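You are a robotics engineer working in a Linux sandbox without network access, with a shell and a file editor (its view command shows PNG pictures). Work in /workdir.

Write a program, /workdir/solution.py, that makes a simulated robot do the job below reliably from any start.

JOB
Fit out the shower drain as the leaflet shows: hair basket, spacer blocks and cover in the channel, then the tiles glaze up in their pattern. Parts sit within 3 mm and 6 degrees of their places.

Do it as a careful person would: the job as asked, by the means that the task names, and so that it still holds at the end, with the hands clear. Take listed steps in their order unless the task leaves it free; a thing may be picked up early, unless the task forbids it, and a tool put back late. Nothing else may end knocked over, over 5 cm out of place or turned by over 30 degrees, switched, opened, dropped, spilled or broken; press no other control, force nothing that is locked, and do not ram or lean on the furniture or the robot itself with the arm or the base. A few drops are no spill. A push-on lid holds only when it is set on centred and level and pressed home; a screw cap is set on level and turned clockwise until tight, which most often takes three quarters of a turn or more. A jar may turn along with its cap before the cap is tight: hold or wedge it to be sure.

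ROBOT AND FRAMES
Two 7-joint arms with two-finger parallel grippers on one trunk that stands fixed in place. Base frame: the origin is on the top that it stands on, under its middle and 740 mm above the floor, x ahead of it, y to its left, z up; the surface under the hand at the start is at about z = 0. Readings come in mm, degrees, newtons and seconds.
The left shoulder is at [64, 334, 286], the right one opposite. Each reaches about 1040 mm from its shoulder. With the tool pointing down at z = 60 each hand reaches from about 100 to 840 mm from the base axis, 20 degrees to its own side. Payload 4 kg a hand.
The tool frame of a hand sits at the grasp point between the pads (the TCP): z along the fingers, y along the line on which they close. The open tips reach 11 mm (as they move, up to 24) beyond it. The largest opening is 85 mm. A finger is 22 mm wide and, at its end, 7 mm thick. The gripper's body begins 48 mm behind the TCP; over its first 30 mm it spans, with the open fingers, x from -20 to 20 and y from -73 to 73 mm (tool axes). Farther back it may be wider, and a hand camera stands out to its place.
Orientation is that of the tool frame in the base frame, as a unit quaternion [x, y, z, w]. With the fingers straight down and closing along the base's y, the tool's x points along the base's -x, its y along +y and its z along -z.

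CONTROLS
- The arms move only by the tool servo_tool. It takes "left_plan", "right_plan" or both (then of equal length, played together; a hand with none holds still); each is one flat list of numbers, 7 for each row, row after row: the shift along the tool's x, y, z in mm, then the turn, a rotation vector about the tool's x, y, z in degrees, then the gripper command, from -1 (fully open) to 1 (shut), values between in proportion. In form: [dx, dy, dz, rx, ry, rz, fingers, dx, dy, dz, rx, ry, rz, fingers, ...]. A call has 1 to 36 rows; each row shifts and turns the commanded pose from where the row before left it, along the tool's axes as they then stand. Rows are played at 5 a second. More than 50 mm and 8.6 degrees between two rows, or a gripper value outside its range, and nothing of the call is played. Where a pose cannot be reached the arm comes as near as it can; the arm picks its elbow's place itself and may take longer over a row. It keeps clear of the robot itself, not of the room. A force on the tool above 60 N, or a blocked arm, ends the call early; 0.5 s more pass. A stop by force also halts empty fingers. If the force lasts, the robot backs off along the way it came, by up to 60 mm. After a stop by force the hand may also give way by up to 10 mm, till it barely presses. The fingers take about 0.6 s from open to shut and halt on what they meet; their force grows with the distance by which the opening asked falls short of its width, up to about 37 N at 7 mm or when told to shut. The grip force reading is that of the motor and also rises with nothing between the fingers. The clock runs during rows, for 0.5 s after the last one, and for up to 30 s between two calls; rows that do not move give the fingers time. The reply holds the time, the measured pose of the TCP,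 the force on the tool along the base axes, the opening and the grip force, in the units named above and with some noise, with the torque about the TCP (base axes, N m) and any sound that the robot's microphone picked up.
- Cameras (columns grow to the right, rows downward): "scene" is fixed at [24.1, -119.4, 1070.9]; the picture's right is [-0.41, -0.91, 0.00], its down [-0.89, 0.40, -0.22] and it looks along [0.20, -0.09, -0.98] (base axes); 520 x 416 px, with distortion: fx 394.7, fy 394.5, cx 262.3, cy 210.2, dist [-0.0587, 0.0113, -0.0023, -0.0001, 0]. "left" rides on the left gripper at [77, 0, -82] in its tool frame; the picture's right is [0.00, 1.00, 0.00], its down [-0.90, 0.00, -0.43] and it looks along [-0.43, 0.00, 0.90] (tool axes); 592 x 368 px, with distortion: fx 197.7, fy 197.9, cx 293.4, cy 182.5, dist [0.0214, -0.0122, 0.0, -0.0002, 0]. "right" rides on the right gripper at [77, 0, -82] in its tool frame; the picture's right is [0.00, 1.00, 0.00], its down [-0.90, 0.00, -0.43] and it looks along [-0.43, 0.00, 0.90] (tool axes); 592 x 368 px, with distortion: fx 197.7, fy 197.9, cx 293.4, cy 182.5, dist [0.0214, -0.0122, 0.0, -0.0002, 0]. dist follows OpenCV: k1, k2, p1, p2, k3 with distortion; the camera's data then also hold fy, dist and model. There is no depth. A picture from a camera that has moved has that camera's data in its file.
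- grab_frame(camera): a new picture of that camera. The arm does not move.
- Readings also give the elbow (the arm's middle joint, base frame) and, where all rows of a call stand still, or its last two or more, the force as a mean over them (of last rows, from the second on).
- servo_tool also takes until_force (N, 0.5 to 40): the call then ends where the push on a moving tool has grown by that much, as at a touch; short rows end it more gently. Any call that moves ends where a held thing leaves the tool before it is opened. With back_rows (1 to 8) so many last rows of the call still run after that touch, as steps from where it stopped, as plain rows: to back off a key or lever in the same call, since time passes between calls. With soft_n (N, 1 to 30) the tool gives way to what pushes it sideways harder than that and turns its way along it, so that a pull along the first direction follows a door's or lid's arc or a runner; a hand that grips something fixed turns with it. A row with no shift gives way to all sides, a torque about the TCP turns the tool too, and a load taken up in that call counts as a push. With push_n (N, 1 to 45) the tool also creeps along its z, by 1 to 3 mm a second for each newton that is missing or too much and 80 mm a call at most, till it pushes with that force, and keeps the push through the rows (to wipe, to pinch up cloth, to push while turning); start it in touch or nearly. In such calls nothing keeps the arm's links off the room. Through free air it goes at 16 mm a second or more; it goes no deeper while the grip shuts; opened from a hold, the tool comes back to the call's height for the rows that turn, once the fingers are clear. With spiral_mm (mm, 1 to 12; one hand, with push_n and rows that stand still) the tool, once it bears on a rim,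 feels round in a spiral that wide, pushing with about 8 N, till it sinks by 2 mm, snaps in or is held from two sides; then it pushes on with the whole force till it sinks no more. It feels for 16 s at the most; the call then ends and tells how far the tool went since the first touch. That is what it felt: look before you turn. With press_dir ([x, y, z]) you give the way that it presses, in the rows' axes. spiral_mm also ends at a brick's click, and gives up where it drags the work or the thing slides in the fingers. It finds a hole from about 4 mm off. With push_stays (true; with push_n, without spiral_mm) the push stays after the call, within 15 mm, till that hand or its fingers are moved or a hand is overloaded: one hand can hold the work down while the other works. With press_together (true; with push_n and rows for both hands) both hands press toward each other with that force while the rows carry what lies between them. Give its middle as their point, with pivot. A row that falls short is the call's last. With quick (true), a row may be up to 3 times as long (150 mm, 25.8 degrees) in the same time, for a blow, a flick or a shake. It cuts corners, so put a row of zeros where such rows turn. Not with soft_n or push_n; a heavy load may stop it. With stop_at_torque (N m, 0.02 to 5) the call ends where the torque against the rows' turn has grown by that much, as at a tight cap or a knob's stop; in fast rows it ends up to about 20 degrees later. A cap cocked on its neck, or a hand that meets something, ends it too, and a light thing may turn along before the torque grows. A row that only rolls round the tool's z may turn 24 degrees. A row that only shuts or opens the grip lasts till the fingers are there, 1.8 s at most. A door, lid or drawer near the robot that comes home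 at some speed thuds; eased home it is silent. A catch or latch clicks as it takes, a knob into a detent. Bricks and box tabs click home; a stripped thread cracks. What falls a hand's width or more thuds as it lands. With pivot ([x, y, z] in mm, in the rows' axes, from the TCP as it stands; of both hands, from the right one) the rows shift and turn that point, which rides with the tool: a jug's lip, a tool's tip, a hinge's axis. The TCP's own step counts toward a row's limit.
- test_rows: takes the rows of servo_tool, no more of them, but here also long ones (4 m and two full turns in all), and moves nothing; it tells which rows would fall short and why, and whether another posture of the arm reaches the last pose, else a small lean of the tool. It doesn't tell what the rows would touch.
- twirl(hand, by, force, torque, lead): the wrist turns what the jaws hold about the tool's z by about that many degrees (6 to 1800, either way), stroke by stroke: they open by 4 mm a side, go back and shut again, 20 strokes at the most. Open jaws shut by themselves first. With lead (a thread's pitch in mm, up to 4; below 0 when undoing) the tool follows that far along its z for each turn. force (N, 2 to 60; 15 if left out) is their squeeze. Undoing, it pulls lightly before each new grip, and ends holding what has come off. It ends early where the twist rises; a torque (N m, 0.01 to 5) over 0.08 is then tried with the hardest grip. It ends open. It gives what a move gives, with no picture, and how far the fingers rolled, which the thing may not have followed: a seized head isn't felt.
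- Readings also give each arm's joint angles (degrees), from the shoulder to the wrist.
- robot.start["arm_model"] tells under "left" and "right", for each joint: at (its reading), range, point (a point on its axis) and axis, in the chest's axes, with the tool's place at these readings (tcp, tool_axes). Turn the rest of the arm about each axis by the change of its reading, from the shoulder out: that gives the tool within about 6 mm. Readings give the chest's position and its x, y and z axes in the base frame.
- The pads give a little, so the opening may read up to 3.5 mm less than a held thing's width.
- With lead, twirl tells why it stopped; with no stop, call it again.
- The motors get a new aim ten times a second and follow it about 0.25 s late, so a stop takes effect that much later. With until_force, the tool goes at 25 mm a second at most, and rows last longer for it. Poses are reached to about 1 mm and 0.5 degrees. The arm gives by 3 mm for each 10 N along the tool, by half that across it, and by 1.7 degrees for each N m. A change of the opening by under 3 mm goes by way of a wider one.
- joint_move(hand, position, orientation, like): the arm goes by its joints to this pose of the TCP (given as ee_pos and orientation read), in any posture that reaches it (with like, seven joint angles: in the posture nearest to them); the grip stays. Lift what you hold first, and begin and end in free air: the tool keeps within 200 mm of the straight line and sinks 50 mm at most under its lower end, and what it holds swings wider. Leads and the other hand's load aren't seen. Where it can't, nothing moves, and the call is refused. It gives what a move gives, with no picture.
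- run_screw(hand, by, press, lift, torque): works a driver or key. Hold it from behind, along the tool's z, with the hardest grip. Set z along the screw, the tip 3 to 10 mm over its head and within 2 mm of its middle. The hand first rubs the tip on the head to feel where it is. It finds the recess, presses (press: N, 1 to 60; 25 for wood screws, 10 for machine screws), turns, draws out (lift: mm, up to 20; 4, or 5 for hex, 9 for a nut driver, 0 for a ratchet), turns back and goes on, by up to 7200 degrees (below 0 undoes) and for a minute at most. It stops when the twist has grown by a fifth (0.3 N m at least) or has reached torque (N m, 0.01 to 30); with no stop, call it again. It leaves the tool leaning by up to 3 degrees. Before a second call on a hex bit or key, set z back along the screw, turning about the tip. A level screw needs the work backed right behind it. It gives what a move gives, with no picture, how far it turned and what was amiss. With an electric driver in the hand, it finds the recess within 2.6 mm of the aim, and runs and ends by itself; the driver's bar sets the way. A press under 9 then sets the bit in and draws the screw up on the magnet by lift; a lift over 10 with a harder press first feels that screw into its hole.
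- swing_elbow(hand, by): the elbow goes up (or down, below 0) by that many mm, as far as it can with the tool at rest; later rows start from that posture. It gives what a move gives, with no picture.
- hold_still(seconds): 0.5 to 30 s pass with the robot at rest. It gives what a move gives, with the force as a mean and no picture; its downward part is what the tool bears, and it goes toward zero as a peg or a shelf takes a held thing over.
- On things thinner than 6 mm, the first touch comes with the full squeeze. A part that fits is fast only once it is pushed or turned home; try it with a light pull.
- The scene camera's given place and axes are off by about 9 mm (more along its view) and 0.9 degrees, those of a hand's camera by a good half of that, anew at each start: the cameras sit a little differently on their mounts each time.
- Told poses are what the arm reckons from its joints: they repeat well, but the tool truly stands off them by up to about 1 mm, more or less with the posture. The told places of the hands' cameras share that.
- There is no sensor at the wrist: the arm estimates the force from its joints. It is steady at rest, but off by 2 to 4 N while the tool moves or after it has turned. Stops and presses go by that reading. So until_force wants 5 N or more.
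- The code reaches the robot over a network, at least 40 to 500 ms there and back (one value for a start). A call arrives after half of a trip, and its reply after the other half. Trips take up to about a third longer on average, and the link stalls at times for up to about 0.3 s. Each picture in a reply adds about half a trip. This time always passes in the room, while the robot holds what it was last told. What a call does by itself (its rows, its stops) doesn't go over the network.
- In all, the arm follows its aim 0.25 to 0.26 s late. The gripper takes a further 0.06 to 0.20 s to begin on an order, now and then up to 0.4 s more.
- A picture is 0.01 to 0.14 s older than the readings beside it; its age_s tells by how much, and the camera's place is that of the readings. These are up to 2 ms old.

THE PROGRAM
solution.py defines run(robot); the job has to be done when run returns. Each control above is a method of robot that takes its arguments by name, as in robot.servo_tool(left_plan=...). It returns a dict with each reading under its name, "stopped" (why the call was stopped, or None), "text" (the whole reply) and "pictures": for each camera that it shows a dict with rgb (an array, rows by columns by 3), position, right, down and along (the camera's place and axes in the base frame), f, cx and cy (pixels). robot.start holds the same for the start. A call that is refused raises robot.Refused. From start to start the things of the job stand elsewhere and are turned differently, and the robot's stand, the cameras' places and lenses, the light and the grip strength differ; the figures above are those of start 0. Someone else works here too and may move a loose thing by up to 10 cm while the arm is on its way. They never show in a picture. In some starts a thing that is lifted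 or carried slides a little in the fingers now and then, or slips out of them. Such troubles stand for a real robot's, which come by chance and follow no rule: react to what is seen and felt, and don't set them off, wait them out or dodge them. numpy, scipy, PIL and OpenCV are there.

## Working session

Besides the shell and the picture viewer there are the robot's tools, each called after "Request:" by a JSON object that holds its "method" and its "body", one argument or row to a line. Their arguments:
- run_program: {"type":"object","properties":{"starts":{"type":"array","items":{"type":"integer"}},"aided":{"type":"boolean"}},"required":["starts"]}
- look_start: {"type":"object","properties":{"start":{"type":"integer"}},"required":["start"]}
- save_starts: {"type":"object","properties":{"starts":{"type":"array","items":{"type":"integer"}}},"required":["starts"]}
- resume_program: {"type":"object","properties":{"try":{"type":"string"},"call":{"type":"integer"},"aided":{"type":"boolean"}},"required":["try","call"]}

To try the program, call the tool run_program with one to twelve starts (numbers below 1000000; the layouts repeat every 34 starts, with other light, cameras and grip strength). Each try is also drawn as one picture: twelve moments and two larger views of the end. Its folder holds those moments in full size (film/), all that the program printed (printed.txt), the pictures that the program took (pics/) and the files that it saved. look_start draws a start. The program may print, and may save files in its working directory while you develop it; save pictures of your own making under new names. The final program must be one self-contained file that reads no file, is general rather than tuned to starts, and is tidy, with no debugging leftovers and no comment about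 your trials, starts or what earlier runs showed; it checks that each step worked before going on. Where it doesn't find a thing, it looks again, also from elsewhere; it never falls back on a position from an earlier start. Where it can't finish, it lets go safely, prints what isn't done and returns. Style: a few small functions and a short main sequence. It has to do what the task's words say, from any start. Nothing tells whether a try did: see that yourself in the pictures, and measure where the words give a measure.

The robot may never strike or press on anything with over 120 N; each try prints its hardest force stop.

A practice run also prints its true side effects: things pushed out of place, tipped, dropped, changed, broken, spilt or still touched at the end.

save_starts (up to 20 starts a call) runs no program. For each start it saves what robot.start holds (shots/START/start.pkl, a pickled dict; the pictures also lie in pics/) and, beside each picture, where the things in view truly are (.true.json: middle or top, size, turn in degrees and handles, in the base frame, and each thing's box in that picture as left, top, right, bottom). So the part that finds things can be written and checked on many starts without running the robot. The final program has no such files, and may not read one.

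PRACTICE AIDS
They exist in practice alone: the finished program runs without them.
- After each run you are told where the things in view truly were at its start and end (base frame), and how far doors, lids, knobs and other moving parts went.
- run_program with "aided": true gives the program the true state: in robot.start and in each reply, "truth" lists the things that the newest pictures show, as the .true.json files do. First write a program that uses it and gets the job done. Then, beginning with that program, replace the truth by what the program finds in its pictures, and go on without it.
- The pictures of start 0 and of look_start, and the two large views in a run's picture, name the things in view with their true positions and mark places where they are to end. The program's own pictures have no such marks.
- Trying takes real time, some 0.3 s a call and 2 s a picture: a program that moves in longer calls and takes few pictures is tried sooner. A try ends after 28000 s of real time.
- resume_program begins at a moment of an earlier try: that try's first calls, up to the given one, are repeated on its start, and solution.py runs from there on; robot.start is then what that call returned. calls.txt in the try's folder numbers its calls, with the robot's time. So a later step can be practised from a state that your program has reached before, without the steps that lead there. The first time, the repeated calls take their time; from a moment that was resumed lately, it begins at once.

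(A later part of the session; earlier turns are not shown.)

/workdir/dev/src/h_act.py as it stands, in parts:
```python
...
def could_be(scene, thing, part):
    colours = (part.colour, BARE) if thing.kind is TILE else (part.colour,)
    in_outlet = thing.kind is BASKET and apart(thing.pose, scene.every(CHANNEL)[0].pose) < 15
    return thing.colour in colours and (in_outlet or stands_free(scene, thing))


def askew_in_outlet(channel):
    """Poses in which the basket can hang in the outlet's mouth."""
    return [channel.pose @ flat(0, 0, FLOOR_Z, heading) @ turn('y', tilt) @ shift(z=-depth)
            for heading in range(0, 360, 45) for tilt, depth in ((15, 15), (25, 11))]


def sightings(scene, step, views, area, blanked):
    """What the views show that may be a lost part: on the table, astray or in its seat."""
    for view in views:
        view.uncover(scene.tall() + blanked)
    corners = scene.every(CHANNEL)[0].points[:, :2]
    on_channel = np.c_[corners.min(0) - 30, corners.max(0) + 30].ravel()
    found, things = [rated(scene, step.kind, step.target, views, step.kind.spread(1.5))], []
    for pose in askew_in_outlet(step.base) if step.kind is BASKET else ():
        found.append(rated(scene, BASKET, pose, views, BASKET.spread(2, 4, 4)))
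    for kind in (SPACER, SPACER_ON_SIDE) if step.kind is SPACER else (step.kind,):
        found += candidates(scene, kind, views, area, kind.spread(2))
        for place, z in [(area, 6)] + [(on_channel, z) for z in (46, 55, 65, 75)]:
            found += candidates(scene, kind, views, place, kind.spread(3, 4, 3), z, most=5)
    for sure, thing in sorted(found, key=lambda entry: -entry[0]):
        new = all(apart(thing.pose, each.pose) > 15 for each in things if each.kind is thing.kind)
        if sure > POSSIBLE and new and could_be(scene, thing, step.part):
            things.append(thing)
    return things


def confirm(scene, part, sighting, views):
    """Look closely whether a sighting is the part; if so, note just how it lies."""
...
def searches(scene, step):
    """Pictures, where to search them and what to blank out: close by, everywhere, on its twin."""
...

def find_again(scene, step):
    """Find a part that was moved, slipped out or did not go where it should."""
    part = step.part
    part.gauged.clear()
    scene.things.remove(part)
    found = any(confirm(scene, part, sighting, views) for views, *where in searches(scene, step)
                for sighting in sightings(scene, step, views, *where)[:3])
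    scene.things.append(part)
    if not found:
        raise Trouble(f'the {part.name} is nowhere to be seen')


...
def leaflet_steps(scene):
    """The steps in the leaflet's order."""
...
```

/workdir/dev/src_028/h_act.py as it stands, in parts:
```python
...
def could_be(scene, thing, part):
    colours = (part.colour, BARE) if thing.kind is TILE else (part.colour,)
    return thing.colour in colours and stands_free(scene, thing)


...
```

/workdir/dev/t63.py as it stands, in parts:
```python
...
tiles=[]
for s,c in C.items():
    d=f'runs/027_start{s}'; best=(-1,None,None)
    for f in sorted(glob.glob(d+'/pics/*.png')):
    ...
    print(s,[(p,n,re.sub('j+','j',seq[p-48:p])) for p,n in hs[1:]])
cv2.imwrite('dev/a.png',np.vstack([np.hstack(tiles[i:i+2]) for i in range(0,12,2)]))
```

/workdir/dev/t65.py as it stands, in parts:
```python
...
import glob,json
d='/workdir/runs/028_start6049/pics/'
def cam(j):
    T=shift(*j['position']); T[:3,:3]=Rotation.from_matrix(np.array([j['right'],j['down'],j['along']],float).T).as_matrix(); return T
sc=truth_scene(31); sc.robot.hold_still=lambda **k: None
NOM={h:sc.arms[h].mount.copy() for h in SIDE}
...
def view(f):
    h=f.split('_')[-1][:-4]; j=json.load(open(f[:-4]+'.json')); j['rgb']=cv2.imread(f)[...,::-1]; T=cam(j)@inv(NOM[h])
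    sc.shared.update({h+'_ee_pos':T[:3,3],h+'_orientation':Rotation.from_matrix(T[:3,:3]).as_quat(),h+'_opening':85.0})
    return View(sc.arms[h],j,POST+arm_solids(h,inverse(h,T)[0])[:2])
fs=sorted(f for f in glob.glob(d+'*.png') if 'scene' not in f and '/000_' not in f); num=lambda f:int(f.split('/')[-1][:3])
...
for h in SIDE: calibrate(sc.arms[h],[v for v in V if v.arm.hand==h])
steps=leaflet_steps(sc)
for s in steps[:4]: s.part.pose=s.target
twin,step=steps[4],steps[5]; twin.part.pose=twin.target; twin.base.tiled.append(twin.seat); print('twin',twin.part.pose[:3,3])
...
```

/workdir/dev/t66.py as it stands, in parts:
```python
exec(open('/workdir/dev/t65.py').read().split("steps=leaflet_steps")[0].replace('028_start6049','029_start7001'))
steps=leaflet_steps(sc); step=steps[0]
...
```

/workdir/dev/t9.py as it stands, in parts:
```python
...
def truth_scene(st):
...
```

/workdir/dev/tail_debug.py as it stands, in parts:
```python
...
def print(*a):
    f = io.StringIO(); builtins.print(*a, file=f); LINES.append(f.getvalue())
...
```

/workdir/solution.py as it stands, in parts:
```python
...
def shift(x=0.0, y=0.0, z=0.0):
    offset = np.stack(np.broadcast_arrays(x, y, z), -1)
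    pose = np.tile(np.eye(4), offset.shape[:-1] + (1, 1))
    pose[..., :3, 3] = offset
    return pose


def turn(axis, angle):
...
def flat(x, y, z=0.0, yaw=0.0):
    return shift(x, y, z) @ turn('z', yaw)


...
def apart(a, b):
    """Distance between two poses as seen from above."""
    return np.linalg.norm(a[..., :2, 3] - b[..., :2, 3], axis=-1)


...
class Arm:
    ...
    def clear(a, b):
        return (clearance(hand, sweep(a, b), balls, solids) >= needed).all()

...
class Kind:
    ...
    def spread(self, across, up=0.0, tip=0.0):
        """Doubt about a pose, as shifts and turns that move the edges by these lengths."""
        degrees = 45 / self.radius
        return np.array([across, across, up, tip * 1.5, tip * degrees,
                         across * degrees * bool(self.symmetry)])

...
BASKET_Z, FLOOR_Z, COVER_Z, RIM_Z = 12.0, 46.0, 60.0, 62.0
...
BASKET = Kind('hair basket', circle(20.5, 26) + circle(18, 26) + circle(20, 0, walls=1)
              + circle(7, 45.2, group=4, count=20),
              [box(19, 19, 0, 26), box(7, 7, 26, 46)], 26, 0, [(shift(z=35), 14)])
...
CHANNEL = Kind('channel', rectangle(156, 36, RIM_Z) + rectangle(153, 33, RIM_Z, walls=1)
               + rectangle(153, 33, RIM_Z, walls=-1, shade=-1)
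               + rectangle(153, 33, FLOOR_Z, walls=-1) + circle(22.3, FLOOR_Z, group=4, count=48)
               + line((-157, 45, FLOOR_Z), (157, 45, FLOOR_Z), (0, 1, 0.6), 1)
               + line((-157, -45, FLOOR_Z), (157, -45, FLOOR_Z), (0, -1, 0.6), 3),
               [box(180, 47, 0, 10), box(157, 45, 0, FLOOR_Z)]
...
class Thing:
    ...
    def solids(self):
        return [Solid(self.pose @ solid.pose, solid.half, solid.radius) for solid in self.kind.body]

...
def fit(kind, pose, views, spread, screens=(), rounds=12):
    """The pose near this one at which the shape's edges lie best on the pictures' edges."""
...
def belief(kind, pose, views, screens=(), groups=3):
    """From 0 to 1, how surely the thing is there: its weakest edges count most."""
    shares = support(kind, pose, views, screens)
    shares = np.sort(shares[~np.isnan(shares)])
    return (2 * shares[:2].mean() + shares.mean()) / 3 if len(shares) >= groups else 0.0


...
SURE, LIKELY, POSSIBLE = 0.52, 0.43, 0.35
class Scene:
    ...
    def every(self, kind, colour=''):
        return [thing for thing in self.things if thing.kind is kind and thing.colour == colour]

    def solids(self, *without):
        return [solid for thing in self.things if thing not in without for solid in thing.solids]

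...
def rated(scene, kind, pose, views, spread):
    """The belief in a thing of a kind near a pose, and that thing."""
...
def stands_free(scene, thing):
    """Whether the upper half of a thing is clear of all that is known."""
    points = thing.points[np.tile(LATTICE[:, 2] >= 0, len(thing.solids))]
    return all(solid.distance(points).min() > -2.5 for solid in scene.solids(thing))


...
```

View /workdir/dev/a.png

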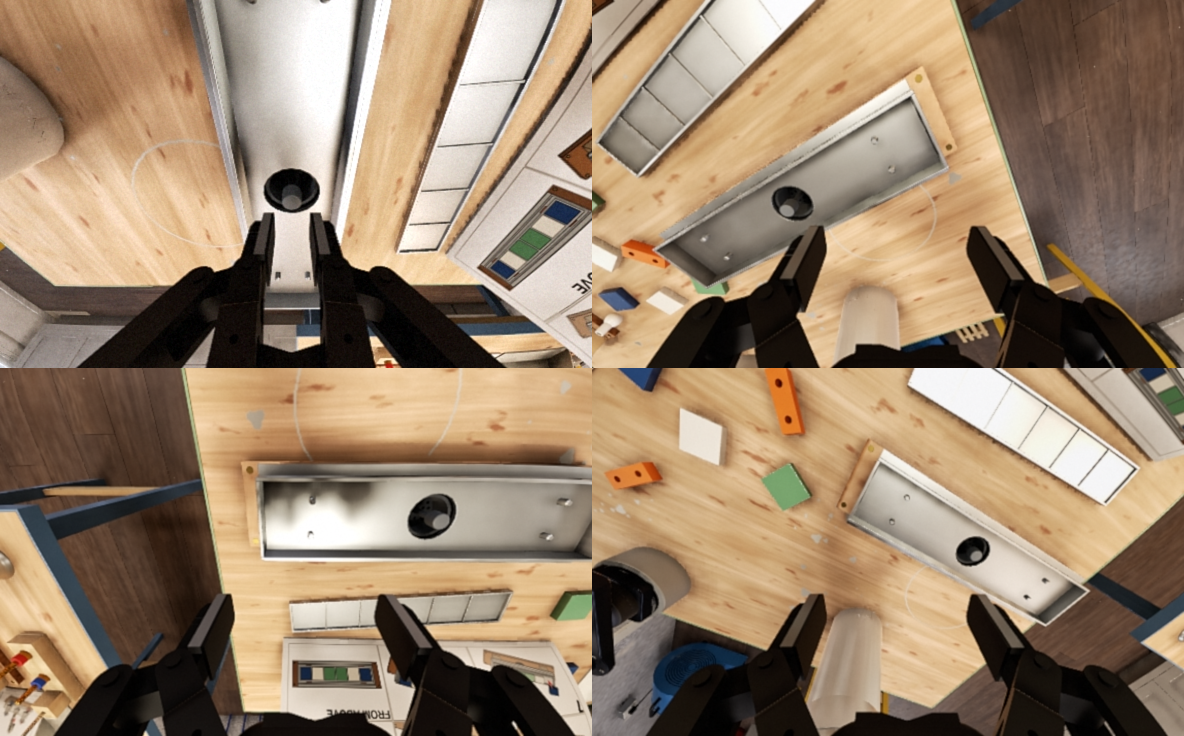

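```bash
cd /workdir; python3 - <<'E'
p='dev/src/h_act.py'
s=open(p).read()
s=s.replace('''    in_outlet = thing.kind is BASKET and apart(thing.pose, scene.every(CHANNEL)[0].pose) < 15
    return thing.colour in colours and (in_outlet or stands_free(scene, thing))


def askew_in_outlet(channel):
    """Poses in which the basket can hang in the outlet's mouth."""
    return [channel.pose @ flat(0, 0, FLOOR_Z, heading) @ turn('y', tilt) @ shift(z=-depth)
            for heading in range(0, 360, 45) for tilt, depth in ((15, 15), (25, 11))]
''','''    return thing.colour in colours and stands_free(scene, thing)
''')
s=s.replace('''    for pose in askew_in_outlet(step.base) if step.kind is BASKET else ():
        found.append(rated(scene, BASKET, pose, views, BASKET.spread(2, 4, 4)))
''','')
s=s.replace('''def find_again(scene, step):''','''def in_outlet(scene, step):
    """Look whether the basket sits in the outlet or hangs askew in its mouth, by its knob."""
    mouth, screens = step.base.pose @ shift(z=FLOOR_Z), scene.solids()
    views = look_round(scene, mouth[:3, 3], 3, (90, 140))
    seated = fit(BASKET, step.target, views, BASKET.spread(1.5), screens)
    askew = [fit(BASKET, mouth @ turn('z', heading) @ turn('y', tilt) @ shift(z=-depth), views,
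                 BASKET.spread(2, 4, 4), screens)
             for heading in range(0, 360, 45) for tilt, depth in ((15, 15), (25, 11))]
    for pose in seated, max(askew, key=lambda pose: belief(BASKET, pose, views, screens)):
        *_, knob = support(BASKET, pose, views, screens)
        if min(knob, belief(BASKET, pose, views, screens, groups=1)) > 0.6:
            step.part.pose = pose
            return True
    return False


def find_again(scene, step):''')
s=s.replace('''    found = any(confirm(scene, part, sighting, views) for views, *where in searches(scene, step)
                for sighting in sightings(scene, step, views, *where)[:3])
''','''    found = step.kind is BASKET and apart(part.pose, step.target) < 100 and in_outlet(scene, step)
    found = found or any(confirm(scene, part, sighting, views)
                         for views, *where in searches(scene, step)
                         for sighting in sightings(scene, step, views, *where)[:3])
''')
s=s.replace("if min(knob, belief(BASKET, pose, views, screens, groups=1)) > 0.6:","if knob > 0.6 and belief(BASKET, pose, views, screens, groups=1) > SURE:")
open(p,'w').write(s)
E
dev/build.sh; diff dev/solution_029.py solution.py
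cat > dev/t67.py <<'E'
import sys
run,lay=sys.argv[1],int(sys.argv[2])
exec(open('/workdir/dev/t65.py').read().split("steps=leaflet_steps")[0].replace('028_start6049',run).replace('truth_scene(31)',f'truth_scene({lay})'))
steps=leaflet_steps(sc); step=steps[0]; sc.things.remove(step.part)
_s=support; log=[]
def support(*a,**k):
    r=_s(*a,**k); log.append(r); return r
for grp in sys.argv[3:]:
    name,idx=grp.split(':'); a,b=map(int,idx.split('-')); near=[view(f) for f in fs[a:b]]
    look_round=lambda *a,**k: list(near); log.clear()
    r=in_outlet(sc,step); print(run,name,[num(f) for f in fs[a:b]],r,step.part.pose[:3,3].round(1) if r else '',np.round([l[4] for l in log[16:]],2))
E
python3 dev/t67.py 029_start7001 31 far:0-7 empty:11-14 empty:12-15 tilted:18-21 tilted:18-20 tilted:19-21 > dev/o1.txt &
python3 dev/t67.py 029_start6049 31 far:0-7 empty:11-14 empty:12-15 seated:19-22 seated:20-23 > dev/o2.txt &
for s in 7005 7008 7012 7015 7019 7022 7026 7030 7033; do echo $s; done | xargs -P 4 -I{} sh -c 'python3 dev/t67.py 029_start{} $(( ({} - 7004 + 34) % 34 )) far:0-7 empty:11-14 empty:12-15 2>&1 | tail -3' > dev/o3.txt; wait; cat dev/o1.txt dev/o2.txt dev/o3.txt
```

```text
1588 solution.py
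1254a1255,1270
> def in_outlet(scene, step):
>     """Look whether the basket sits in the outlet or hangs askew in its mouth, by its knob."""
>     mouth, screens = step.base.pose @ shift(z=FLOOR_Z), scene.solids()
>     views = look_round(scene, mouth[:3, 3], 3, (90, 140))
>     seated = fit(BASKET, step.target, views, BASKET.spread(1.5), screens)
>     askew = [fit(BASKET, mouth @ turn('z', heading) @ turn('y', tilt) @ shift(z=-depth), views,
>                  BASKET.spread(2, 4, 4), screens)
>              for heading in range(0, 360, 45) for tilt, depth in ((15, 15), (25, 11))]
>     for pose in seated, max(askew, key=lambda pose: belief(BASKET, pose, views, screens)):
>         *_, knob = support(BASKET, pose, views, screens)
>         if knob > 0.6 and belief(BASKET, pose, views, screens, groups=1) > SURE:
>             step.part.pose = pose
>             return True
>     return False
> 
> 
1260,1261c1276,1279
<     found = any(confirm(scene, part, sighting, views) for views, *where in searches(scene, step)
<                 for sighting in sightings(scene, step, views, *where)[:3])
---
>     found = step.kind is BASKET and apart(part.pose, step.target) < 100 and in_outlet(scene, step)
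>     found = found or any(confirm(scene, part, sighting, views)
>                          for views, *where in searches(scene, step)
>                          for sighting in sightings(scene, step, views, *where)[:3])
<function run at 0x7fb27186de40> far [11, 14, 17, 20, 25, 29, 33] False  [0.17 0.22]
<function run at 0x7fb27186de40> empty [66, 70, 75] False  [0.24 0.35]
<function run at 0x7fb27186de40> empty [70, 75, 80] False  [0.18 0.32]
<function run at 0x7fb27186de40> tilted [111, 118, 125] True [ 289.3 -382.7   37.8] [0.24 0.73 0.73]
<function run at 0x7fb27186de40> tilted [111, 118] True [ 288.9 -382.1   38.2] [0.2  0.76 0.76]
<function run at 0x7fb27186de40> tilted [118, 125] True [ 289.7 -382.4   36.9] [0.22 0.61 0.61]
<function run at 0x7fcf7b965e40> far [14, 18, 21, 25, 30, 35, 40] False  [0.12 0.17]
<function run at 0x7fcf7b965e40> empty [73, 77, 82] False  [0.26 0.23]
<function run at 0x7fcf7b965e40> empty [77, 82, 87] False  [0.21 0.3 ]
<function run at 0x7fcf7b965e40> seated [121, 128, 134] True [ 295.5 -382.1   12. ] [0.97 0.97]
<function run at 0x7fcf7b965e40> seated [128, 134, 141] True [ 295.7 -382.    12. ] [0.95 0.95]
<function run at 0x7f7379ad1e40> far [8, 12, 15, 18, 23, 27, 31] False  [0.15 0.18]
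<function run at 0x7f7379ad1e40> empty [62, 65, 70] False  [0.18 0.2 ]
<function run at 0x7f7379ad1e40> empty [65, 70, 75] False  [0.16 0.28]
<function run at 0x7f73b6d01e40> far [9, 13, 16, 20, 25, 29, 33] False  [0.18 0.15]
<function run at 0x7f73b6d01e40> empty [65, 72, 79] False  [0.2  0.28]
<function run at 0x7f73b6d01e40> empty [72, 79, 85] False  [0.28 0.33]
<function run at 0x7fd4f2c1de40> far [9, 11, 15, 17, 22, 26, 30] False  [0.2  0.25]
<function run at 0x7fd4f2c1de40> empty [64, 72, 79] False  [0.21 0.23]
<function run at 0x7fd4f2c1de40> empty [72, 79, 86] False  [0.2  0.24]
<function run at 0x7f21493bde40> far [9, 11, 15, 19, 24, 28, 32] False  [0.15 0.14]
<function run at 0x7f21493bde40> empty [65, 72, 78] False  [0.17 0.2 ]
<function run at 0x7f21493bde40> empty [72, 78, 85] False  [0.2  0.26]
<function run at 0x7fbbd8ee1e40> far [11, 13, 17, 20, 25, 29, 33] False  [0.15 0.21]
<function run at 0x7fbbd8ee1e40> empty [66, 71, 76] False  [0.31 0.38]
<function run at 0x7fbbd8ee1e40> empty [71, 76, 80] False  [0.31 0.31]
<function run at 0x7f8837a65e40> far [9, 11, 15, 18, 23, 27, 31] False  [0.18 0.24]
<function run at 0x7f8837a65e40> empty [64, 72, 79] False  [0.23 0.23]
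<function run at 0x7f8837a65e40> empty [72, 79, 86] False  [0.26 0.2 ]
<function run at 0x7fe1c47bde40> far [9, 13, 17, 20, 26, 30, 34] False  [0.15 0.14]
<function run at 0x7fe1c47bde40> empty [67, 71, 76] False  [0.09 0.2 ]
<function run at 0x7fe1c47bde40> empty [71, 76, 81] False  [0.24 0.33]
<function run at 0x7f0836159e40> far [9, 12, 16, 19, 24, 28, 32] False  [0.21 0.13]
<function run at 0x7f0836159e40> empty [65, 72, 78] False  [0.2  0.46]
<function run at 0x7f0836159e40> empty [72, 78, 85] False  [0.28 0.3 ]
<function run at 0x7fbd20865e40> far [9, 11, 15, 18, 23, 27, 31] False  [0.17 0.21]
<function run at 0x7fbd20865e40> empty [64, 67, 72] False  [0.24 0.35]
<function run at 0x7fbd20865e40> empty [67, 72, 77] False  [0.18 0.28]
```

```bash
cd /workdir; sed -i 's/if knob > 0.6 and belief(BASKET, pose, views, screens, groups=1) > SURE:/if knob > SURE and belief(BASKET, pose, views, screens, groups=1) > SURE:/' dev/src/h_act.py; dev/build.sh; cp solution.py dev/solution_030.py; awk 'length>100' solution.py | wc -l; python3 -c "import solution"; grep -n "knob > " solution.py; rm -rf __pycache__
```

```text
1588 solution.py
0
1265:        if knob > SURE and belief(BASKET, pose, views, screens, groups=1) > SURE:
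```

Request:
{"method": "run_program", "body": {
  "starts": [7001,8002,8005,8009,8011,8016,8020,8023,8027,8030,8034],
  "aided": false
}}

```text
start 7001: the program ran to its end; ended at 1545 s after 746 calls; force stops 0; side effects: none; picture: runs/030_start7001/film.png
truly, at the start (base frame, mm): hair basket middle [95.0, -47.0, 23.0], turned 1.0 degrees; spacer block middle [325.0, -112.0, 7.0], turned -55.0 degrees; spacer block middle [155.0, 35.0, 7.0], turned -140.0 degrees; drain cover middle [443.0, -365.0, 4.0], turned -85.0 degrees; blue mosaic tile middle [288.0, 43.0, 6.0], turned -16.0 degrees; white mosaic tile middle [243.0, -37.0, 6.0], turned 96.0 degrees; green mosaic tile middle [431.0, -112.0, 6.0], turned -88.0 degrees; green mosaic tile middle [238.0, -140.0, 6.0], turned -125.0 degrees; white mosaic tile middle [360.0, -42.0, 6.0], turned 17.0 degrees; blue mosaic tile middle [582.0, -48.0, 6.0], turned -90.0 degrees; drain leaflet middle [596.0, -316.0, 133.0], turned -91.0 degrees; jet leaflet middle [594.0, 237.0, 133.0], turned -90.0 degrees; chrome trim ring middle [425.0, 147.0, 17.0], turned -90.0 degrees; furred jet nozzle middle [340.0, 112.0, 18.0], turned -90.0 degrees; retainer nut middle [410.0, 237.0, 11.0], turned -90.0 degrees; white jet nozzle middle [260.0, 112.0, 18.0], turned -90.0 degrees
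truly, at the end (base frame, mm): spacer block middle [296.0, -493.0, 53.0], turned -90.0 degrees; spacer block middle [295.0, -273.0, 53.0], turned -90.0 degrees; drain cover middle [295.0, -383.0, 64.0], turned -90.0 degrees; blue mosaic tile middle [296.0, -261.0, 70.0], turned -91.0 degrees; white mosaic tile middle [296.0, -310.0, 70.0], turned 89.0 degrees; green mosaic tile middle [295.0, -359.0, 70.0], turned -90.0 degrees; green mosaic tile middle [294.0, -407.0, 70.0], turned 90.0 degrees; white mosaic tile middle [294.0, -456.0, 70.0], turned -90.0 degrees; blue mosaic tile middle [294.0, -505.0, 70.0], turned 89.0 degrees; retainer nut middle [410.0, 237.0, 11.0], turned -90.0 degrees; seat ring middle [410.0, 307.0, 5.0], turned -90.0 degrees; red scrap tray middle [290.0, 389.0, 13.0], turned -90.0 degrees; jet leaflet middle [594.0, 237.0, 133.0], turned -90.0 degrees; chrome trim ring middle [425.0, 147.0, 17.0], turned -90.0 degrees; furred jet nozzle middle [340.0, 112.0, 18.0], turned -90.0 degrees; white jet nozzle middle [260.0, 112.0, 18.0], turned -90.0 degrees

start 8002: the program ran to its end; ended at 918 s after 498 calls; force stops 0; side effects: none; picture: runs/030_start8002/film.png
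truly, at the start (base frame, mm): hair basket middle [42.0, -96.0, 23.0], turned -128.0 degrees; spacer block middle [412.0, -85.0, 7.0], turned -89.0 degrees; spacer block middle [288.0, -203.0, 7.0], turned 48.0 degrees; drain cover middle [410.0, -535.0, 4.0], turned 104.0 degrees; blue mosaic tile middle [365.0, -164.0, 6.0], turned -89.0 degrees; white mosaic tile middle [267.0, -86.0, 6.0], turned -82.0 degrees; green mosaic tile middle [387.0, -315.0, 6.0], turned 117.0 degrees; green mosaic tile middle [162.0, -210.0, 6.0], turned -38.0 degrees; white mosaic tile middle [428.0, -236.0, 6.0], turned -68.0 degrees; blue mosaic tile middle [445.0, -151.0, 6.0], turned 22.0 degrees; chrome trim ring middle [425.0, 47.0, 17.0], turned -90.0 degrees; jet leaflet middle [594.0, 137.0, 133.0], turned -90.0 degrees; furred jet nozzle middle [340.0, 12.0, 18.0], turned -90.0 degrees; drain leaflet middle [594.0, -393.0, 133.0], turned -90.0 degrees; retainer nut middle [410.0, 137.0, 11.0], turned -90.0 degrees; white jet nozzle middle [260.0, 12.0, 18.0], turned -90.0 degrees
truly, at the end (base frame, mm): spacer block middle [296.0, -373.0, 53.0], turned 90.0 degrees; drain cover middle [295.0, -484.0, 64.0], turned 90.0 degrees; blue mosaic tile middle [296.0, -362.0, 70.0], turned -180.0 degrees; white mosaic tile middle [296.0, -559.0, 70.0], turned 180.0 degrees; green mosaic tile middle [296.0, -509.0, 70.0], turned 0.0 degrees; green mosaic tile middle [296.0, -460.0, 70.0], turned -180.0 degrees; white mosaic tile middle [296.0, -411.0, 70.0], turned 180.0 degrees; blue mosaic tile middle [295.0, -607.0, 70.0], turned -90.0 degrees; red scrap tray middle [290.0, 289.0, 13.0], turned -90.0 degrees; seat ring middle [410.0, 207.0, 5.0], turned -90.0 degrees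; retainer nut middle [410.0, 137.0, 11.0], turned -90.0 degrees; jet leaflet middle [594.0, 137.0, 133.0], turned -90.0 degrees

start 8005: the program ran to its end; ended at 1255 s after 580 calls; force stops 0; side effects: none; picture: runs/030_start8005/film.png
truly, at the start (base frame, mm): hair basket middle [236.0, 12.0, 23.0], turned -180.0 degrees; spacer block middle [365.0, -29.0, 7.0], turned -58.0 degrees; spacer block middle [141.0, -215.0, 7.0], turned 145.0 degrees; drain cover middle [365.0, -302.0, 4.0], turned -96.0 degrees; blue mosaic tile middle [309.0, 82.0, 6.0], turned 23.0 degrees; white mosaic tile middle [129.0, 96.0, 6.0], turned -68.0 degrees; green mosaic tile middle [370.0, -104.0, 6.0], turned 37.0 degrees; green mosaic tile middle [105.0, -41.0, 6.0], turned 123.0 degrees; white mosaic tile middle [252.0, -100.0, 6.0], turned 117.0 degrees; blue mosaic tile middle [391.0, 67.0, 6.0], turned -42.0 degrees; drain leaflet middle [531.0, -262.0, 133.0], turned -88.0 degrees; jet leaflet middle [544.0, 287.0, 133.0], turned -90.0 degrees; chrome trim ring middle [375.0, 197.0, 17.0], turned -90.0 degrees; furred jet nozzle middle [290.0, 162.0, 18.0], turned -90.0 degrees; retainer nut middle [360.0, 287.0, 11.0], turned -90.0 degrees
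truly, at the end (base frame, mm): spacer block middle [246.0, -224.0, 53.0], turned -90.0 degrees; spacer block middle [246.0, -444.0, 53.0], turned 90.0 degrees; drain cover middle [245.0, -334.0, 64.0], turned -90.0 degrees; blue mosaic tile middle [244.0, -455.0, 70.0], turned -90.0 degrees; white mosaic tile middle [245.0, -261.0, 70.0], turned -90.0 degrees; green mosaic tile middle [244.0, -359.0, 70.0], turned 0.0 degrees; green mosaic tile middle [245.0, -309.0, 70.0], turned -90.0 degrees; white mosaic tile middle [244.0, -408.0, 70.0], turned 90.0 degrees; blue mosaic tile middle [246.0, -211.0, 70.0], turned -90.0 degrees; jet leaflet middle [544.0, 287.0, 133.0], turned -90.0 degrees; retainer nut middle [360.0, 287.0, 11.0], turned -90.0 degrees; chrome trim ring middle [375.0, 197.0, 17.0], turned -90.0 degrees; seat ring middle [360.0, 357.0, 5.0], turned -90.0 degrees; furred jet nozzle middle [290.0, 162.0, 18.0], turned -90.0 degrees; red scrap tray middle [240.0, 439.0, 13.0], turned -90.0 degrees; white jet nozzle middle [210.0, 162.0, 18.0], turned -90.0 degrees

start 8009: the program ran to its end; ended at 1254 s after 620 calls; force stops 0; side effects: none; picture: runs/030_start8009/film.png
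truly, at the start (base frame, mm): hair basket middle [95.0, -108.0, 23.0], turned -164.0 degrees; spacer block middle [172.0, -290.0, 7.0], turned -149.0 degrees; spacer block middle [439.0, -73.0, 7.0], turned -143.0 degrees; drain cover middle [418.0, -435.0, 4.0], turned 77.0 degrees; blue mosaic tile middle [310.0, 40.0, 6.0], turned 115.0 degrees; white mosaic tile middle [424.0, 35.0, 6.0], turned 128.0 degrees; green mosaic tile middle [407.0, -192.0, 6.0], turned 23.0 degrees; green mosaic tile middle [139.0, 67.0, 6.0], turned 82.0 degrees; white mosaic tile middle [207.0, -163.0, 6.0], turned 74.0 degrees; blue mosaic tile middle [330.0, -70.0, 6.0], turned -131.0 degrees; jet leaflet middle [594.0, 237.0, 133.0], turned -90.0 degrees; drain leaflet middle [592.0, -318.0, 133.0], turned -90.0 degrees; chrome trim ring middle [425.0, 147.0, 17.0], turned -90.0 degrees; furred jet nozzle middle [340.0, 112.0, 18.0], turned -90.0 degrees; retainer nut middle [410.0, 237.0, 11.0], turned -90.0 degrees; white jet nozzle middle [260.0, 112.0, 18.0], turned -90.0 degrees
truly, at the end (base frame, mm): spacer block middle [295.0, -494.0, 53.0], turned 90.0 degrees; drain cover middle [294.0, -384.0, 64.0], turned 90.0 degrees; blue mosaic tile middle [294.0, -506.0, 70.0], turned 0.0 degrees; white mosaic tile middle [295.0, -457.0, 70.0], turned -1.0 degrees; green mosaic tile middle [294.0, -359.0, 70.0], turned 0.0 degrees; green mosaic tile middle [295.0, -408.0, 70.0], turned -90.0 degrees; white mosaic tile middle [295.0, -311.0, 70.0], turned -1.0 degrees; blue mosaic tile middle [295.0, -261.0, 70.0], turned 179.0 degrees; retainer nut middle [410.0, 237.0, 11.0], turned -90.0 degrees; seat ring middle [410.0, 307.0, 5.0], turned -90.0 degrees; red scrap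 tray middle [290.0, 389.0, 13.0], turned -90.0 degrees; jet leaflet middle [594.0, 237.0, 133.0], turned -90.0 degrees; chrome trim ring middle [425.0, 147.0, 17.0], turned -90.0 degrees; furred jet nozzle middle [340.0, 112.0, 18.0], turned -90.0 degrees; white jet nozzle middle [260.0, 112.0, 18.0], turned -90.0 degrees

start 8011: the program ran to its end; ended at 1534 s after 763 calls; force stops 0; side effects: none; picture: runs/030_start8011/film.png
truly, at the start (base frame, mm): hair basket middle [121.0, -179.0, 23.0], turned -8.0 degrees; spacer block middle [212.0, -127.0, 7.0], turned 19.0 degrees; spacer block middle [205.0, -438.0, 7.0], turned 142.0 degrees; drain cover middle [413.0, -358.0, 4.0], turned -87.0 degrees; blue mosaic tile middle [105.0, 17.0, 6.0], turned 129.0 degrees; white mosaic tile middle [307.0, 8.0, 6.0], turned 66.0 degrees; green mosaic tile middle [445.0, -95.0, 6.0], turned -111.0 degrees; green mosaic tile middle [333.0, -120.0, 6.0], turned -101.0 degrees; white mosaic tile middle [524.0, -77.0, 6.0], turned -120.0 degrees; blue mosaic tile middle [405.0, -22.0, 6.0], turned -10.0 degrees; drain leaflet middle [577.0, -370.0, 133.0], turned -92.0 degrees; chrome trim ring middle [425.0, 147.0, 17.0], turned -90.0 degrees; furred jet nozzle middle [340.0, 112.0, 18.0], turned -90.0 degrees; jet leaflet middle [594.0, 237.0, 133.0], turned -90.0 degrees; white jet nozzle middle [260.0, 112.0, 18.0], turned -90.0 degrees
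truly, at the end (base frame, mm): spacer block middle [294.0, -494.0, 53.0], turned -90.0 degrees; drain cover middle [295.0, -383.0, 64.0], turned -90.0 degrees; blue mosaic tile middle [295.0, -260.0, 70.0], turned 179.0 degrees; white mosaic tile middle [295.0, -311.0, 70.0], turned 1.0 degrees; green mosaic tile middle [295.0, -359.0, 70.0], turned -180.0 degrees; green mosaic tile middle [295.0, -408.0, 70.0], turned -90.0 degrees; white mosaic tile middle [295.0, -456.0, 70.0], turned 180.0 degrees; blue mosaic tile middle [295.0, -506.0, 70.0], turned 0.0 degrees; retainer nut middle [410.0, 237.0, 11.0], turned -90.0 degrees; seat ring middle [410.0, 307.0, 5.0], turned -90.0 degrees; red scrap tray middle [290.0, 389.0, 13.0], turned -90.0 degrees; jet leaflet middle [594.0, 237.0, 133.0], turned -90.0 degrees; chrome trim ring middle [425.0, 147.0, 17.0], turned -90.0 degrees; furred jet nozzle middle [340.0, 112.0, 18.0], turned -90.0 degrees; white jet nozzle middle [260.0, 112.0, 18.0], turned -90.0 degrees

start 8016: the program ran to its end; ended at 1227 s after 548 calls; force stops 0; side effects: none; picture: runs/030_start8016/film.png
truly, at the start (base frame, mm): hair basket middle [390.0, -140.0, 23.0], turned -165.0 degrees; spacer block middle [17.0, -198.0, 7.0], turned 176.0 degrees; spacer block middle [200.0, -375.0, 7.0], turned -2.0 degrees; drain cover middle [414.0, -473.0, 4.0], turned 102.0 degrees; blue mosaic tile middle [255.0, -169.0, 6.0], turned -46.0 degrees; white mosaic tile middle [145.0, -291.0, 6.0], turned 88.0 degrees; green mosaic tile middle [378.0, -54.0, 6.0], turned 28.0 degrees; green mosaic tile middle [306.0, -243.0, 6.0], turned 84.0 degrees; white mosaic tile middle [448.0, -234.0, 6.0], turned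 -21.0 degrees; blue mosaic tile middle [466.0, -113.0, 6.0], turned -175.0 degrees; jet leaflet middle [594.0, 137.0, 133.0], turned -90.0 degrees; chrome trim ring middle [425.0, 47.0, 17.0], turned -90.0 degrees; drain leaflet middle [597.0, -411.0, 133.0], turned -90.0 degrees; furred jet nozzle middle [340.0, 12.0, 18.0], turned -90.0 degrees; retainer nut middle [410.0, 137.0, 11.0], turned -90.0 degrees; white jet nozzle middle [260.0, 12.0, 18.0], turned -90.0 degrees
truly, at the end (base frame, mm): spacer block middle [296.0, -373.0, 53.0], turned 90.0 degrees; drain cover middle [295.0, -483.0, 64.0], turned 90.0 degrees; blue mosaic tile middle [295.0, -361.0, 70.0], turned -90.0 degrees; white mosaic tile middle [295.0, -557.0, 70.0], turned 0.0 degrees; green mosaic tile middle [296.0, -458.0, 70.0], turned -90.0 degrees; green mosaic tile middle [295.0, -508.0, 70.0], turned 0.0 degrees; white mosaic tile middle [294.0, -409.0, 70.0], turned 90.0 degrees; blue mosaic tile middle [295.0, -606.0, 70.0], turned 0.0 degrees; retainer nut middle [410.0, 137.0, 11.0], turned -90.0 degrees; jet leaflet middle [594.0, 137.0, 133.0], turned -90.0 degrees

start 8020: the program ran to its end; ended at 1649 s after 778 calls; force stops 0; side effects: none; picture: runs/030_start8020/film.png
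truly, at the start (base frame, mm): hair basket middle [215.0, 105.0, 23.0], turned -92.0 degrees; spacer block middle [242.0, 25.0, 7.0], turned 60.0 degrees; spacer block middle [120.0, -48.0, 7.0], turned -75.0 degrees; drain cover middle [367.0, -293.0, 4.0], turned -89.0 degrees; blue mosaic tile middle [77.0, -181.0, 6.0], turned 67.0 degrees; white mosaic tile middle [386.0, 70.0, 6.0], turned 36.0 degrees; green mosaic tile middle [479.0, 58.0, 6.0], turned -107.0 degrees; green mosaic tile middle [273.0, -54.0, 6.0], turned 81.0 degrees; white mosaic tile middle [287.0, 104.0, 6.0], turned -78.0 degrees; blue mosaic tile middle [380.0, -50.0, 6.0], turned 108.0 degrees; drain leaflet middle [539.0, -202.0, 133.0], turned -89.0 degrees; chrome trim ring middle [375.0, 247.0, 17.0], turned -90.0 degrees; jet leaflet middle [544.0, 337.0, 133.0], turned -90.0 degrees; furred jet nozzle middle [290.0, 212.0, 18.0], turned -90.0 degrees; retainer nut middle [360.0, 337.0, 11.0], turned -90.0 degrees; white jet nozzle middle [210.0, 212.0, 18.0], turned -90.0 degrees
truly, at the end (base frame, mm): spacer block middle [246.0, -174.0, 53.0], turned 90.0 degrees; spacer block middle [246.0, -394.0, 53.0], turned -90.0 degrees; drain cover middle [244.0, -283.0, 64.0], turned -90.0 degrees; blue mosaic tile middle [244.0, -406.0, 70.0], turned 0.0 degrees; white mosaic tile middle [244.0, -357.0, 70.0], turned 1.0 degrees; green mosaic tile middle [244.0, -259.0, 70.0], turned -180.0 degrees; green mosaic tile middle [244.0, -308.0, 70.0], turned 90.0 degrees; white mosaic tile middle [244.0, -210.0, 70.0], turned -90.0 degrees; blue mosaic tile middle [244.0, -161.0, 70.0], turned 90.0 degrees; jet leaflet middle [544.0, 337.0, 133.0], turned -90.0 degrees; chrome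 trim ring middle [375.0, 247.0, 17.0], turned -90.0 degrees; retainer nut middle [360.0, 337.0, 11.0], turned -90.0 degrees; furred jet nozzle middle [290.0, 212.0, 18.0], turned -90.0 degrees; seat ring middle [360.0, 407.0, 5.0], turned -90.0 degrees; white jet nozzle middle [210.0, 212.0, 18.0], turned -90.0 degrees; tall trim bell middle [320.0, -805.0, 18.0], turned -90.0 degrees

start 8023: the program ran to its end; ended at 953 s after 525 calls; force stops 0; side effects: none; picture: runs/030_start8023/film.png
truly, at the start (base frame, mm): hair basket middle [282.0, 39.0, 23.0], turned 96.0 degrees; spacer block middle [66.0, -166.0, 7.0], turned -31.0 degrees; spacer block middle [471.0, -237.0, 7.0], turned -175.0 degrees; drain cover middle [400.0, -404.0, 4.0], turned -93.0 degrees; blue mosaic tile middle [360.0, 4.0, 6.0], turned -162.0 degrees; white mosaic tile middle [130.0, -58.0, 6.0], turned -102.0 degrees; green mosaic tile middle [401.0, -203.0, 6.0], turned 74.0 degrees; green mosaic tile middle [301.0, -129.0, 6.0], turned 161.0 degrees; white mosaic tile middle [159.0, -323.0, 6.0], turned 79.0 degrees; blue mosaic tile middle [441.0, -44.0, 6.0], turned 6.0 degrees; drain leaflet middle [594.0, -293.0, 133.0], turned -90.0 degrees; chrome trim ring middle [425.0, 147.0, 17.0], turned -90.0 degrees; furred jet nozzle middle [340.0, 112.0, 18.0], turned -90.0 degrees; jet leaflet middle [594.0, 237.0, 133.0], turned -90.0 degrees; white jet nozzle middle [260.0, 112.0, 18.0], turned -90.0 degrees; retainer nut middle [410.0, 237.0, 11.0], turned -90.0 degrees
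truly, at the end (base frame, mm): spacer block middle [295.0, -274.0, 53.0], turned -90.0 degrees; spacer block middle [296.0, -494.0, 53.0], turned 90.0 degrees; drain cover middle [296.0, -383.0, 64.0], turned -90.0 degrees; blue mosaic tile middle [295.0, -506.0, 70.0], turned 90.0 degrees; white mosaic tile middle [296.0, -310.0, 70.0], turned 180.0 degrees; green mosaic tile middle [296.0, -359.0, 70.0], turned 0.0 degrees; green mosaic tile middle [295.0, -408.0, 70.0], turned -1.0 degrees; white mosaic tile middle [295.0, -456.0, 70.0], turned -90.0 degrees; blue mosaic tile middle [296.0, -261.0, 70.0], turned -1.0 degrees; retainer nut middle [410.0, 237.0, 11.0], turned -90.0 degrees; seat ring middle [410.0, 307.0, 5.0], turned -90.0 degrees; red scrap tray middle [290.0, 389.0, 13.0], turned -90.0 degrees; jet leaflet middle [594.0, 237.0, 133.0], turned -90.0 degrees; chrome trim ring middle [425.0, 147.0, 17.0], turned -90.0 degrees; furred jet nozzle middle [340.0, 112.0, 18.0], turned -90.0 degrees; white jet nozzle middle [260.0, 112.0, 18.0], turned -90.0 degrees

start 8027: the program ran to its end; ended at 1144 s after 576 calls; force stops 0; side effects: none; picture: runs/030_start8027/film.png
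truly, at the start (base frame, mm): hair basket middle [325.0, 124.0, 23.0], turned 60.0 degrees; spacer block middle [107.0, -35.0, 7.0], turned -180.0 degrees; spacer block middle [341.0, 43.0, 7.0], turned 91.0 degrees; drain cover middle [338.0, -194.0, 4.0], turned -91.0 degrees; blue mosaic tile middle [254.0, 162.0, 6.0], turned -77.0 degrees; white mosaic tile middle [98.0, 100.0, 6.0], turned 78.0 degrees; green mosaic tile middle [479.0, 169.0, 6.0], turned 178.0 degrees; green mosaic tile middle [64.0, -174.0, 6.0], turned 12.0 degrees; white mosaic tile middle [157.0, 216.0, 6.0], turned 121.0 degrees; blue mosaic tile middle [266.0, 32.0, 6.0], turned -13.0 degrees; jet leaflet middle [494.0, 437.0, 133.0], turned -90.0 degrees; drain leaflet middle [494.0, -93.0, 133.0], turned -90.0 degrees; chrome trim ring middle [325.0, 347.0, 17.0], turned -90.0 degrees; retainer nut middle [310.0, 437.0, 11.0], turned -90.0 degrees; furred jet nozzle middle [240.0, 312.0, 18.0], turned -90.0 degrees; seat ring middle [310.0, 507.0, 5.0], turned -90.0 degrees
truly, at the end (base frame, mm): spacer block middle [196.0, -73.0, 53.0], turned -90.0 degrees; spacer block middle [196.0, -294.0, 53.0], turned -90.0 degrees; drain cover middle [195.0, -183.0, 64.0], turned -90.0 degrees; blue mosaic tile middle [196.0, -60.0, 70.0], turned -90.0 degrees; white mosaic tile middle [196.0, -109.0, 70.0], turned 90.0 degrees; green mosaic tile middle [195.0, -208.0, 70.0], turned 179.0 degrees; green mosaic tile middle [195.0, -158.0, 70.0], turned 89.0 degrees; white mosaic tile middle [195.0, -256.0, 70.0], turned -90.0 degrees; blue mosaic tile middle [196.0, -305.0, 70.0], turned 0.0 degrees; jet leaflet middle [494.0, 437.0, 133.0], turned -90.0 degrees; tall trim bell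 middle [270.0, -705.0, 18.0], turned -90.0 degrees; chrome trim ring middle [325.0, 347.0, 17.0], turned -90.0 degrees; furred jet nozzle middle [240.0, 312.0, 18.0], turned -90.0 degrees; retainer nut middle [310.0, 437.0, 11.0], turned -90.0 degrees; base ring middle [270.0, -795.0, 4.0], turned -90.0 degrees; white jet nozzle middle [160.0, 312.0, 18.0], turned -90.0 degrees

start 8030: the program ran to its end; ended at 1091 s after 540 calls; force stops 0; side effects: none; picture: runs/030_start8030/film.png
truly, at the start (base frame, mm): hair basket middle [190.0, 60.0, 23.0], turned -19.0 degrees; spacer block middle [276.0, 96.0, 7.0], turned 90.0 degrees; spacer block middle [127.0, 129.0, 7.0], turned -7.0 degrees; drain cover middle [379.0, -269.0, 4.0], turned -93.0 degrees; blue mosaic tile middle [359.0, 38.0, 6.0], turned 75.0 degrees; white mosaic tile middle [144.0, -35.0, 6.0], turned 131.0 degrees; green mosaic tile middle [381.0, -65.0, 6.0], turned 87.0 degrees; green mosaic tile middle [226.0, -62.0, 6.0], turned -117.0 degrees; white mosaic tile middle [262.0, 14.0, 6.0], turned -90.0 degrees; blue mosaic tile middle [379.0, 130.0, 6.0], turned -33.0 degrees; drain leaflet middle [535.0, -151.0, 133.0], turned -88.0 degrees; jet leaflet middle [544.0, 337.0, 133.0], turned -90.0 degrees; chrome trim ring middle [375.0, 247.0, 17.0], turned -90.0 degrees; furred jet nozzle middle [290.0, 212.0, 18.0], turned -90.0 degrees; retainer nut middle [360.0, 337.0, 11.0], turned -90.0 degrees; white jet nozzle middle [210.0, 212.0, 18.0], turned -90.0 degrees
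truly, at the end (base frame, mm): spacer block middle [246.0, -394.0, 53.0], turned -90.0 degrees; drain cover middle [244.0, -284.0, 64.0], turned -90.0 degrees; blue mosaic tile middle [244.0, -161.0, 70.0], turned 90.0 degrees; white mosaic tile middle [246.0, -358.0, 70.0], turned 180.0 degrees; green mosaic tile middle [245.0, -260.0, 70.0], turned 90.0 degrees; green mosaic tile middle [245.0, -309.0, 70.0], turned -90.0 degrees; white mosaic tile middle [245.0, -210.0, 70.0], turned -90.0 degrees; blue mosaic tile middle [245.0, -405.0, 70.0], turned -90.0 degrees; jet leaflet middle [544.0, 337.0, 133.0], turned -90.0 degrees; chrome trim ring middle [375.0, 247.0, 17.0], turned -90.0 degrees; retainer nut middle [360.0, 337.0, 11.0], turned -90.0 degrees; furred jet nozzle middle [290.0, 212.0, 18.0], turned -90.0 degrees; seat ring middle [360.0, 407.0, 5.0], turned -90.0 degrees; white jet nozzle middle [210.0, 212.0, 18.0], turned -90.0 degrees; tall trim bell middle [320.0, -805.0, 18.0], turned -90.0 degrees; red scrap tray middle [240.0, 489.0, 13.0], turned -90.0 degrees

start 8034: the program ran to its end; ended at 1099 s after 584 calls; force stops 0; side effects: none; picture: runs/030_start8034/film.png
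truly, at the start (base frame, mm): hair basket middle [240.0, 1.0, 23.0], turned 42.0 degrees; spacer block middle [57.0, -428.0, 7.0], turned -99.0 degrees; spacer block middle [156.0, -12.0, 7.0], turned 17.0 degrees; drain cover middle [321.0, -452.0, 4.0], turned 75.0 degrees; blue mosaic tile middle [437.0, -28.0, 6.0], turned 104.0 degrees; white mosaic tile middle [22.0, -123.0, 6.0], turned -175.0 degrees; green mosaic tile middle [341.0, -235.0, 6.0], turned 122.0 degrees; green mosaic tile middle [98.0, -160.0, 6.0], turned 125.0 degrees; white mosaic tile middle [189.0, -142.0, 6.0], turned 64.0 degrees; blue mosaic tile middle [337.0, -6.0, 6.0], turned 53.0 degrees; jet leaflet middle [494.0, 237.0, 133.0], turned -90.0 degrees; drain leaflet middle [494.0, -293.0, 133.0], turned -90.0 degrees; lift rod middle [525.0, -920.0, 65.0], turned -90.0 degrees; chrome trim ring middle [325.0, 147.0, 17.0], turned -90.0 degrees; blue cartridge middle [475.0, -920.0, 35.0], turned -90.0 degrees; red cartridge middle [420.0, -920.0, 35.0], turned -90.0 degrees
truly, at the end (base frame, mm): drain cover middle [195.0, -384.0, 64.0], turned 90.0 degrees; blue mosaic tile middle [195.0, -506.0, 70.0], turned 90.0 degrees; white mosaic tile middle [196.0, -456.0, 70.0], turned -90.0 degrees; green mosaic tile middle [195.0, -407.0, 70.0], turned 90.0 degrees; green mosaic tile middle [195.0, -360.0, 70.0], turned 90.0 degrees; white mosaic tile middle [194.0, -309.0, 70.0], turned 90.0 degrees; blue mosaic tile middle [195.0, -261.0, 70.0], turned 0.0 degrees; jet leaflet middle [494.0, 237.0, 133.0], turned -90.0 degrees; retainer nut middle [310.0, 237.0, 11.0], turned -90.0 degrees; seat ring middle [310.0, 307.0, 5.0], turned -90.0 degrees; chrome trim ring middle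 [325.0, 147.0, 17.0], turned -90.0 degrees; red scrap tray middle [190.0, 389.0, 13.0], turned -90.0 degrees; furred jet nozzle middle [240.0, 112.0, 18.0], turned -90.0 degrees
```

```bash
cd /workdir; cmp solution.py dev/solution_030.py && echo same; cat runs/030_start*/printed.txt | head; python3 - <<'E'
s=open('dev/t63.py').read()
import re
s=re.sub(r'C=\{.*\}','C={7001:(295,-383),8002:(295,-483),8005:(245,-333),8009:(295,-383),8011:(295,-383),8016:(295,-483),8020:(245,-283),8023:(295,-383),8027:(195,-183),8030:(245,-283),8034:(195,-383)}',s,1)
s=s.replace('027_start','030_start').replace("cv2.imwrite('dev/a.png'","tiles.append(tiles[0]*0)\ncv2.imwrite('dev/a.png'")
open('dev/t68.py','w').write(s)
E
timeout 100 python3 dev/t68.py; python3 -c "
import cv2,numpy as np,glob
fs=sorted(f for f in glob.glob('runs/030_start7001/pics/*.png') if 'scene' not in f and '/000_' not in f)[17:26]
ims=[]
for f in fs:
    im=cv2.resize(cv2.imread(f),None,fx=.7,fy=.7); cv2.putText(im,f.split('/')[-1],(4,16),0,.6,(0,255,255),2); ims.append(im)
cv2.imwrite('dev/b.png',np.vstack([np.hstack(ims[i:i+3]) for i in range(0,9,3)]))
"
```

```text
same
7001 []
8002 []
8005 []
8009 [(146, 12, 'GsGssssjGsssssssGssjGsGsjsjGjsjGjsjG')]
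8011 [(283, 6, 'jsjGjsjGjsjGsjGsGssssjsjsjGjsjGjsjG')]
8016 []
8020 [(287, 6, 'ssssssGsssssssssssssjGsGsssssjsjGjsjGjsjG'), (452, 6, 'jGjsjGjsjGsjGsGsssssjsjGjsjGjsjG')]
8023 []
8027 []
8030 [(153, 12, 'jGsjGsGssssjGsssssssGssjGsGsjsjGsjGsjG')]
8034 [(75, 1, 'jGjGjGHHHHHHjGjGjGjGjGjGjGjGjGjG')]<stdin>:3: DeprecationWarning: 'count' is passed as positional argument
```

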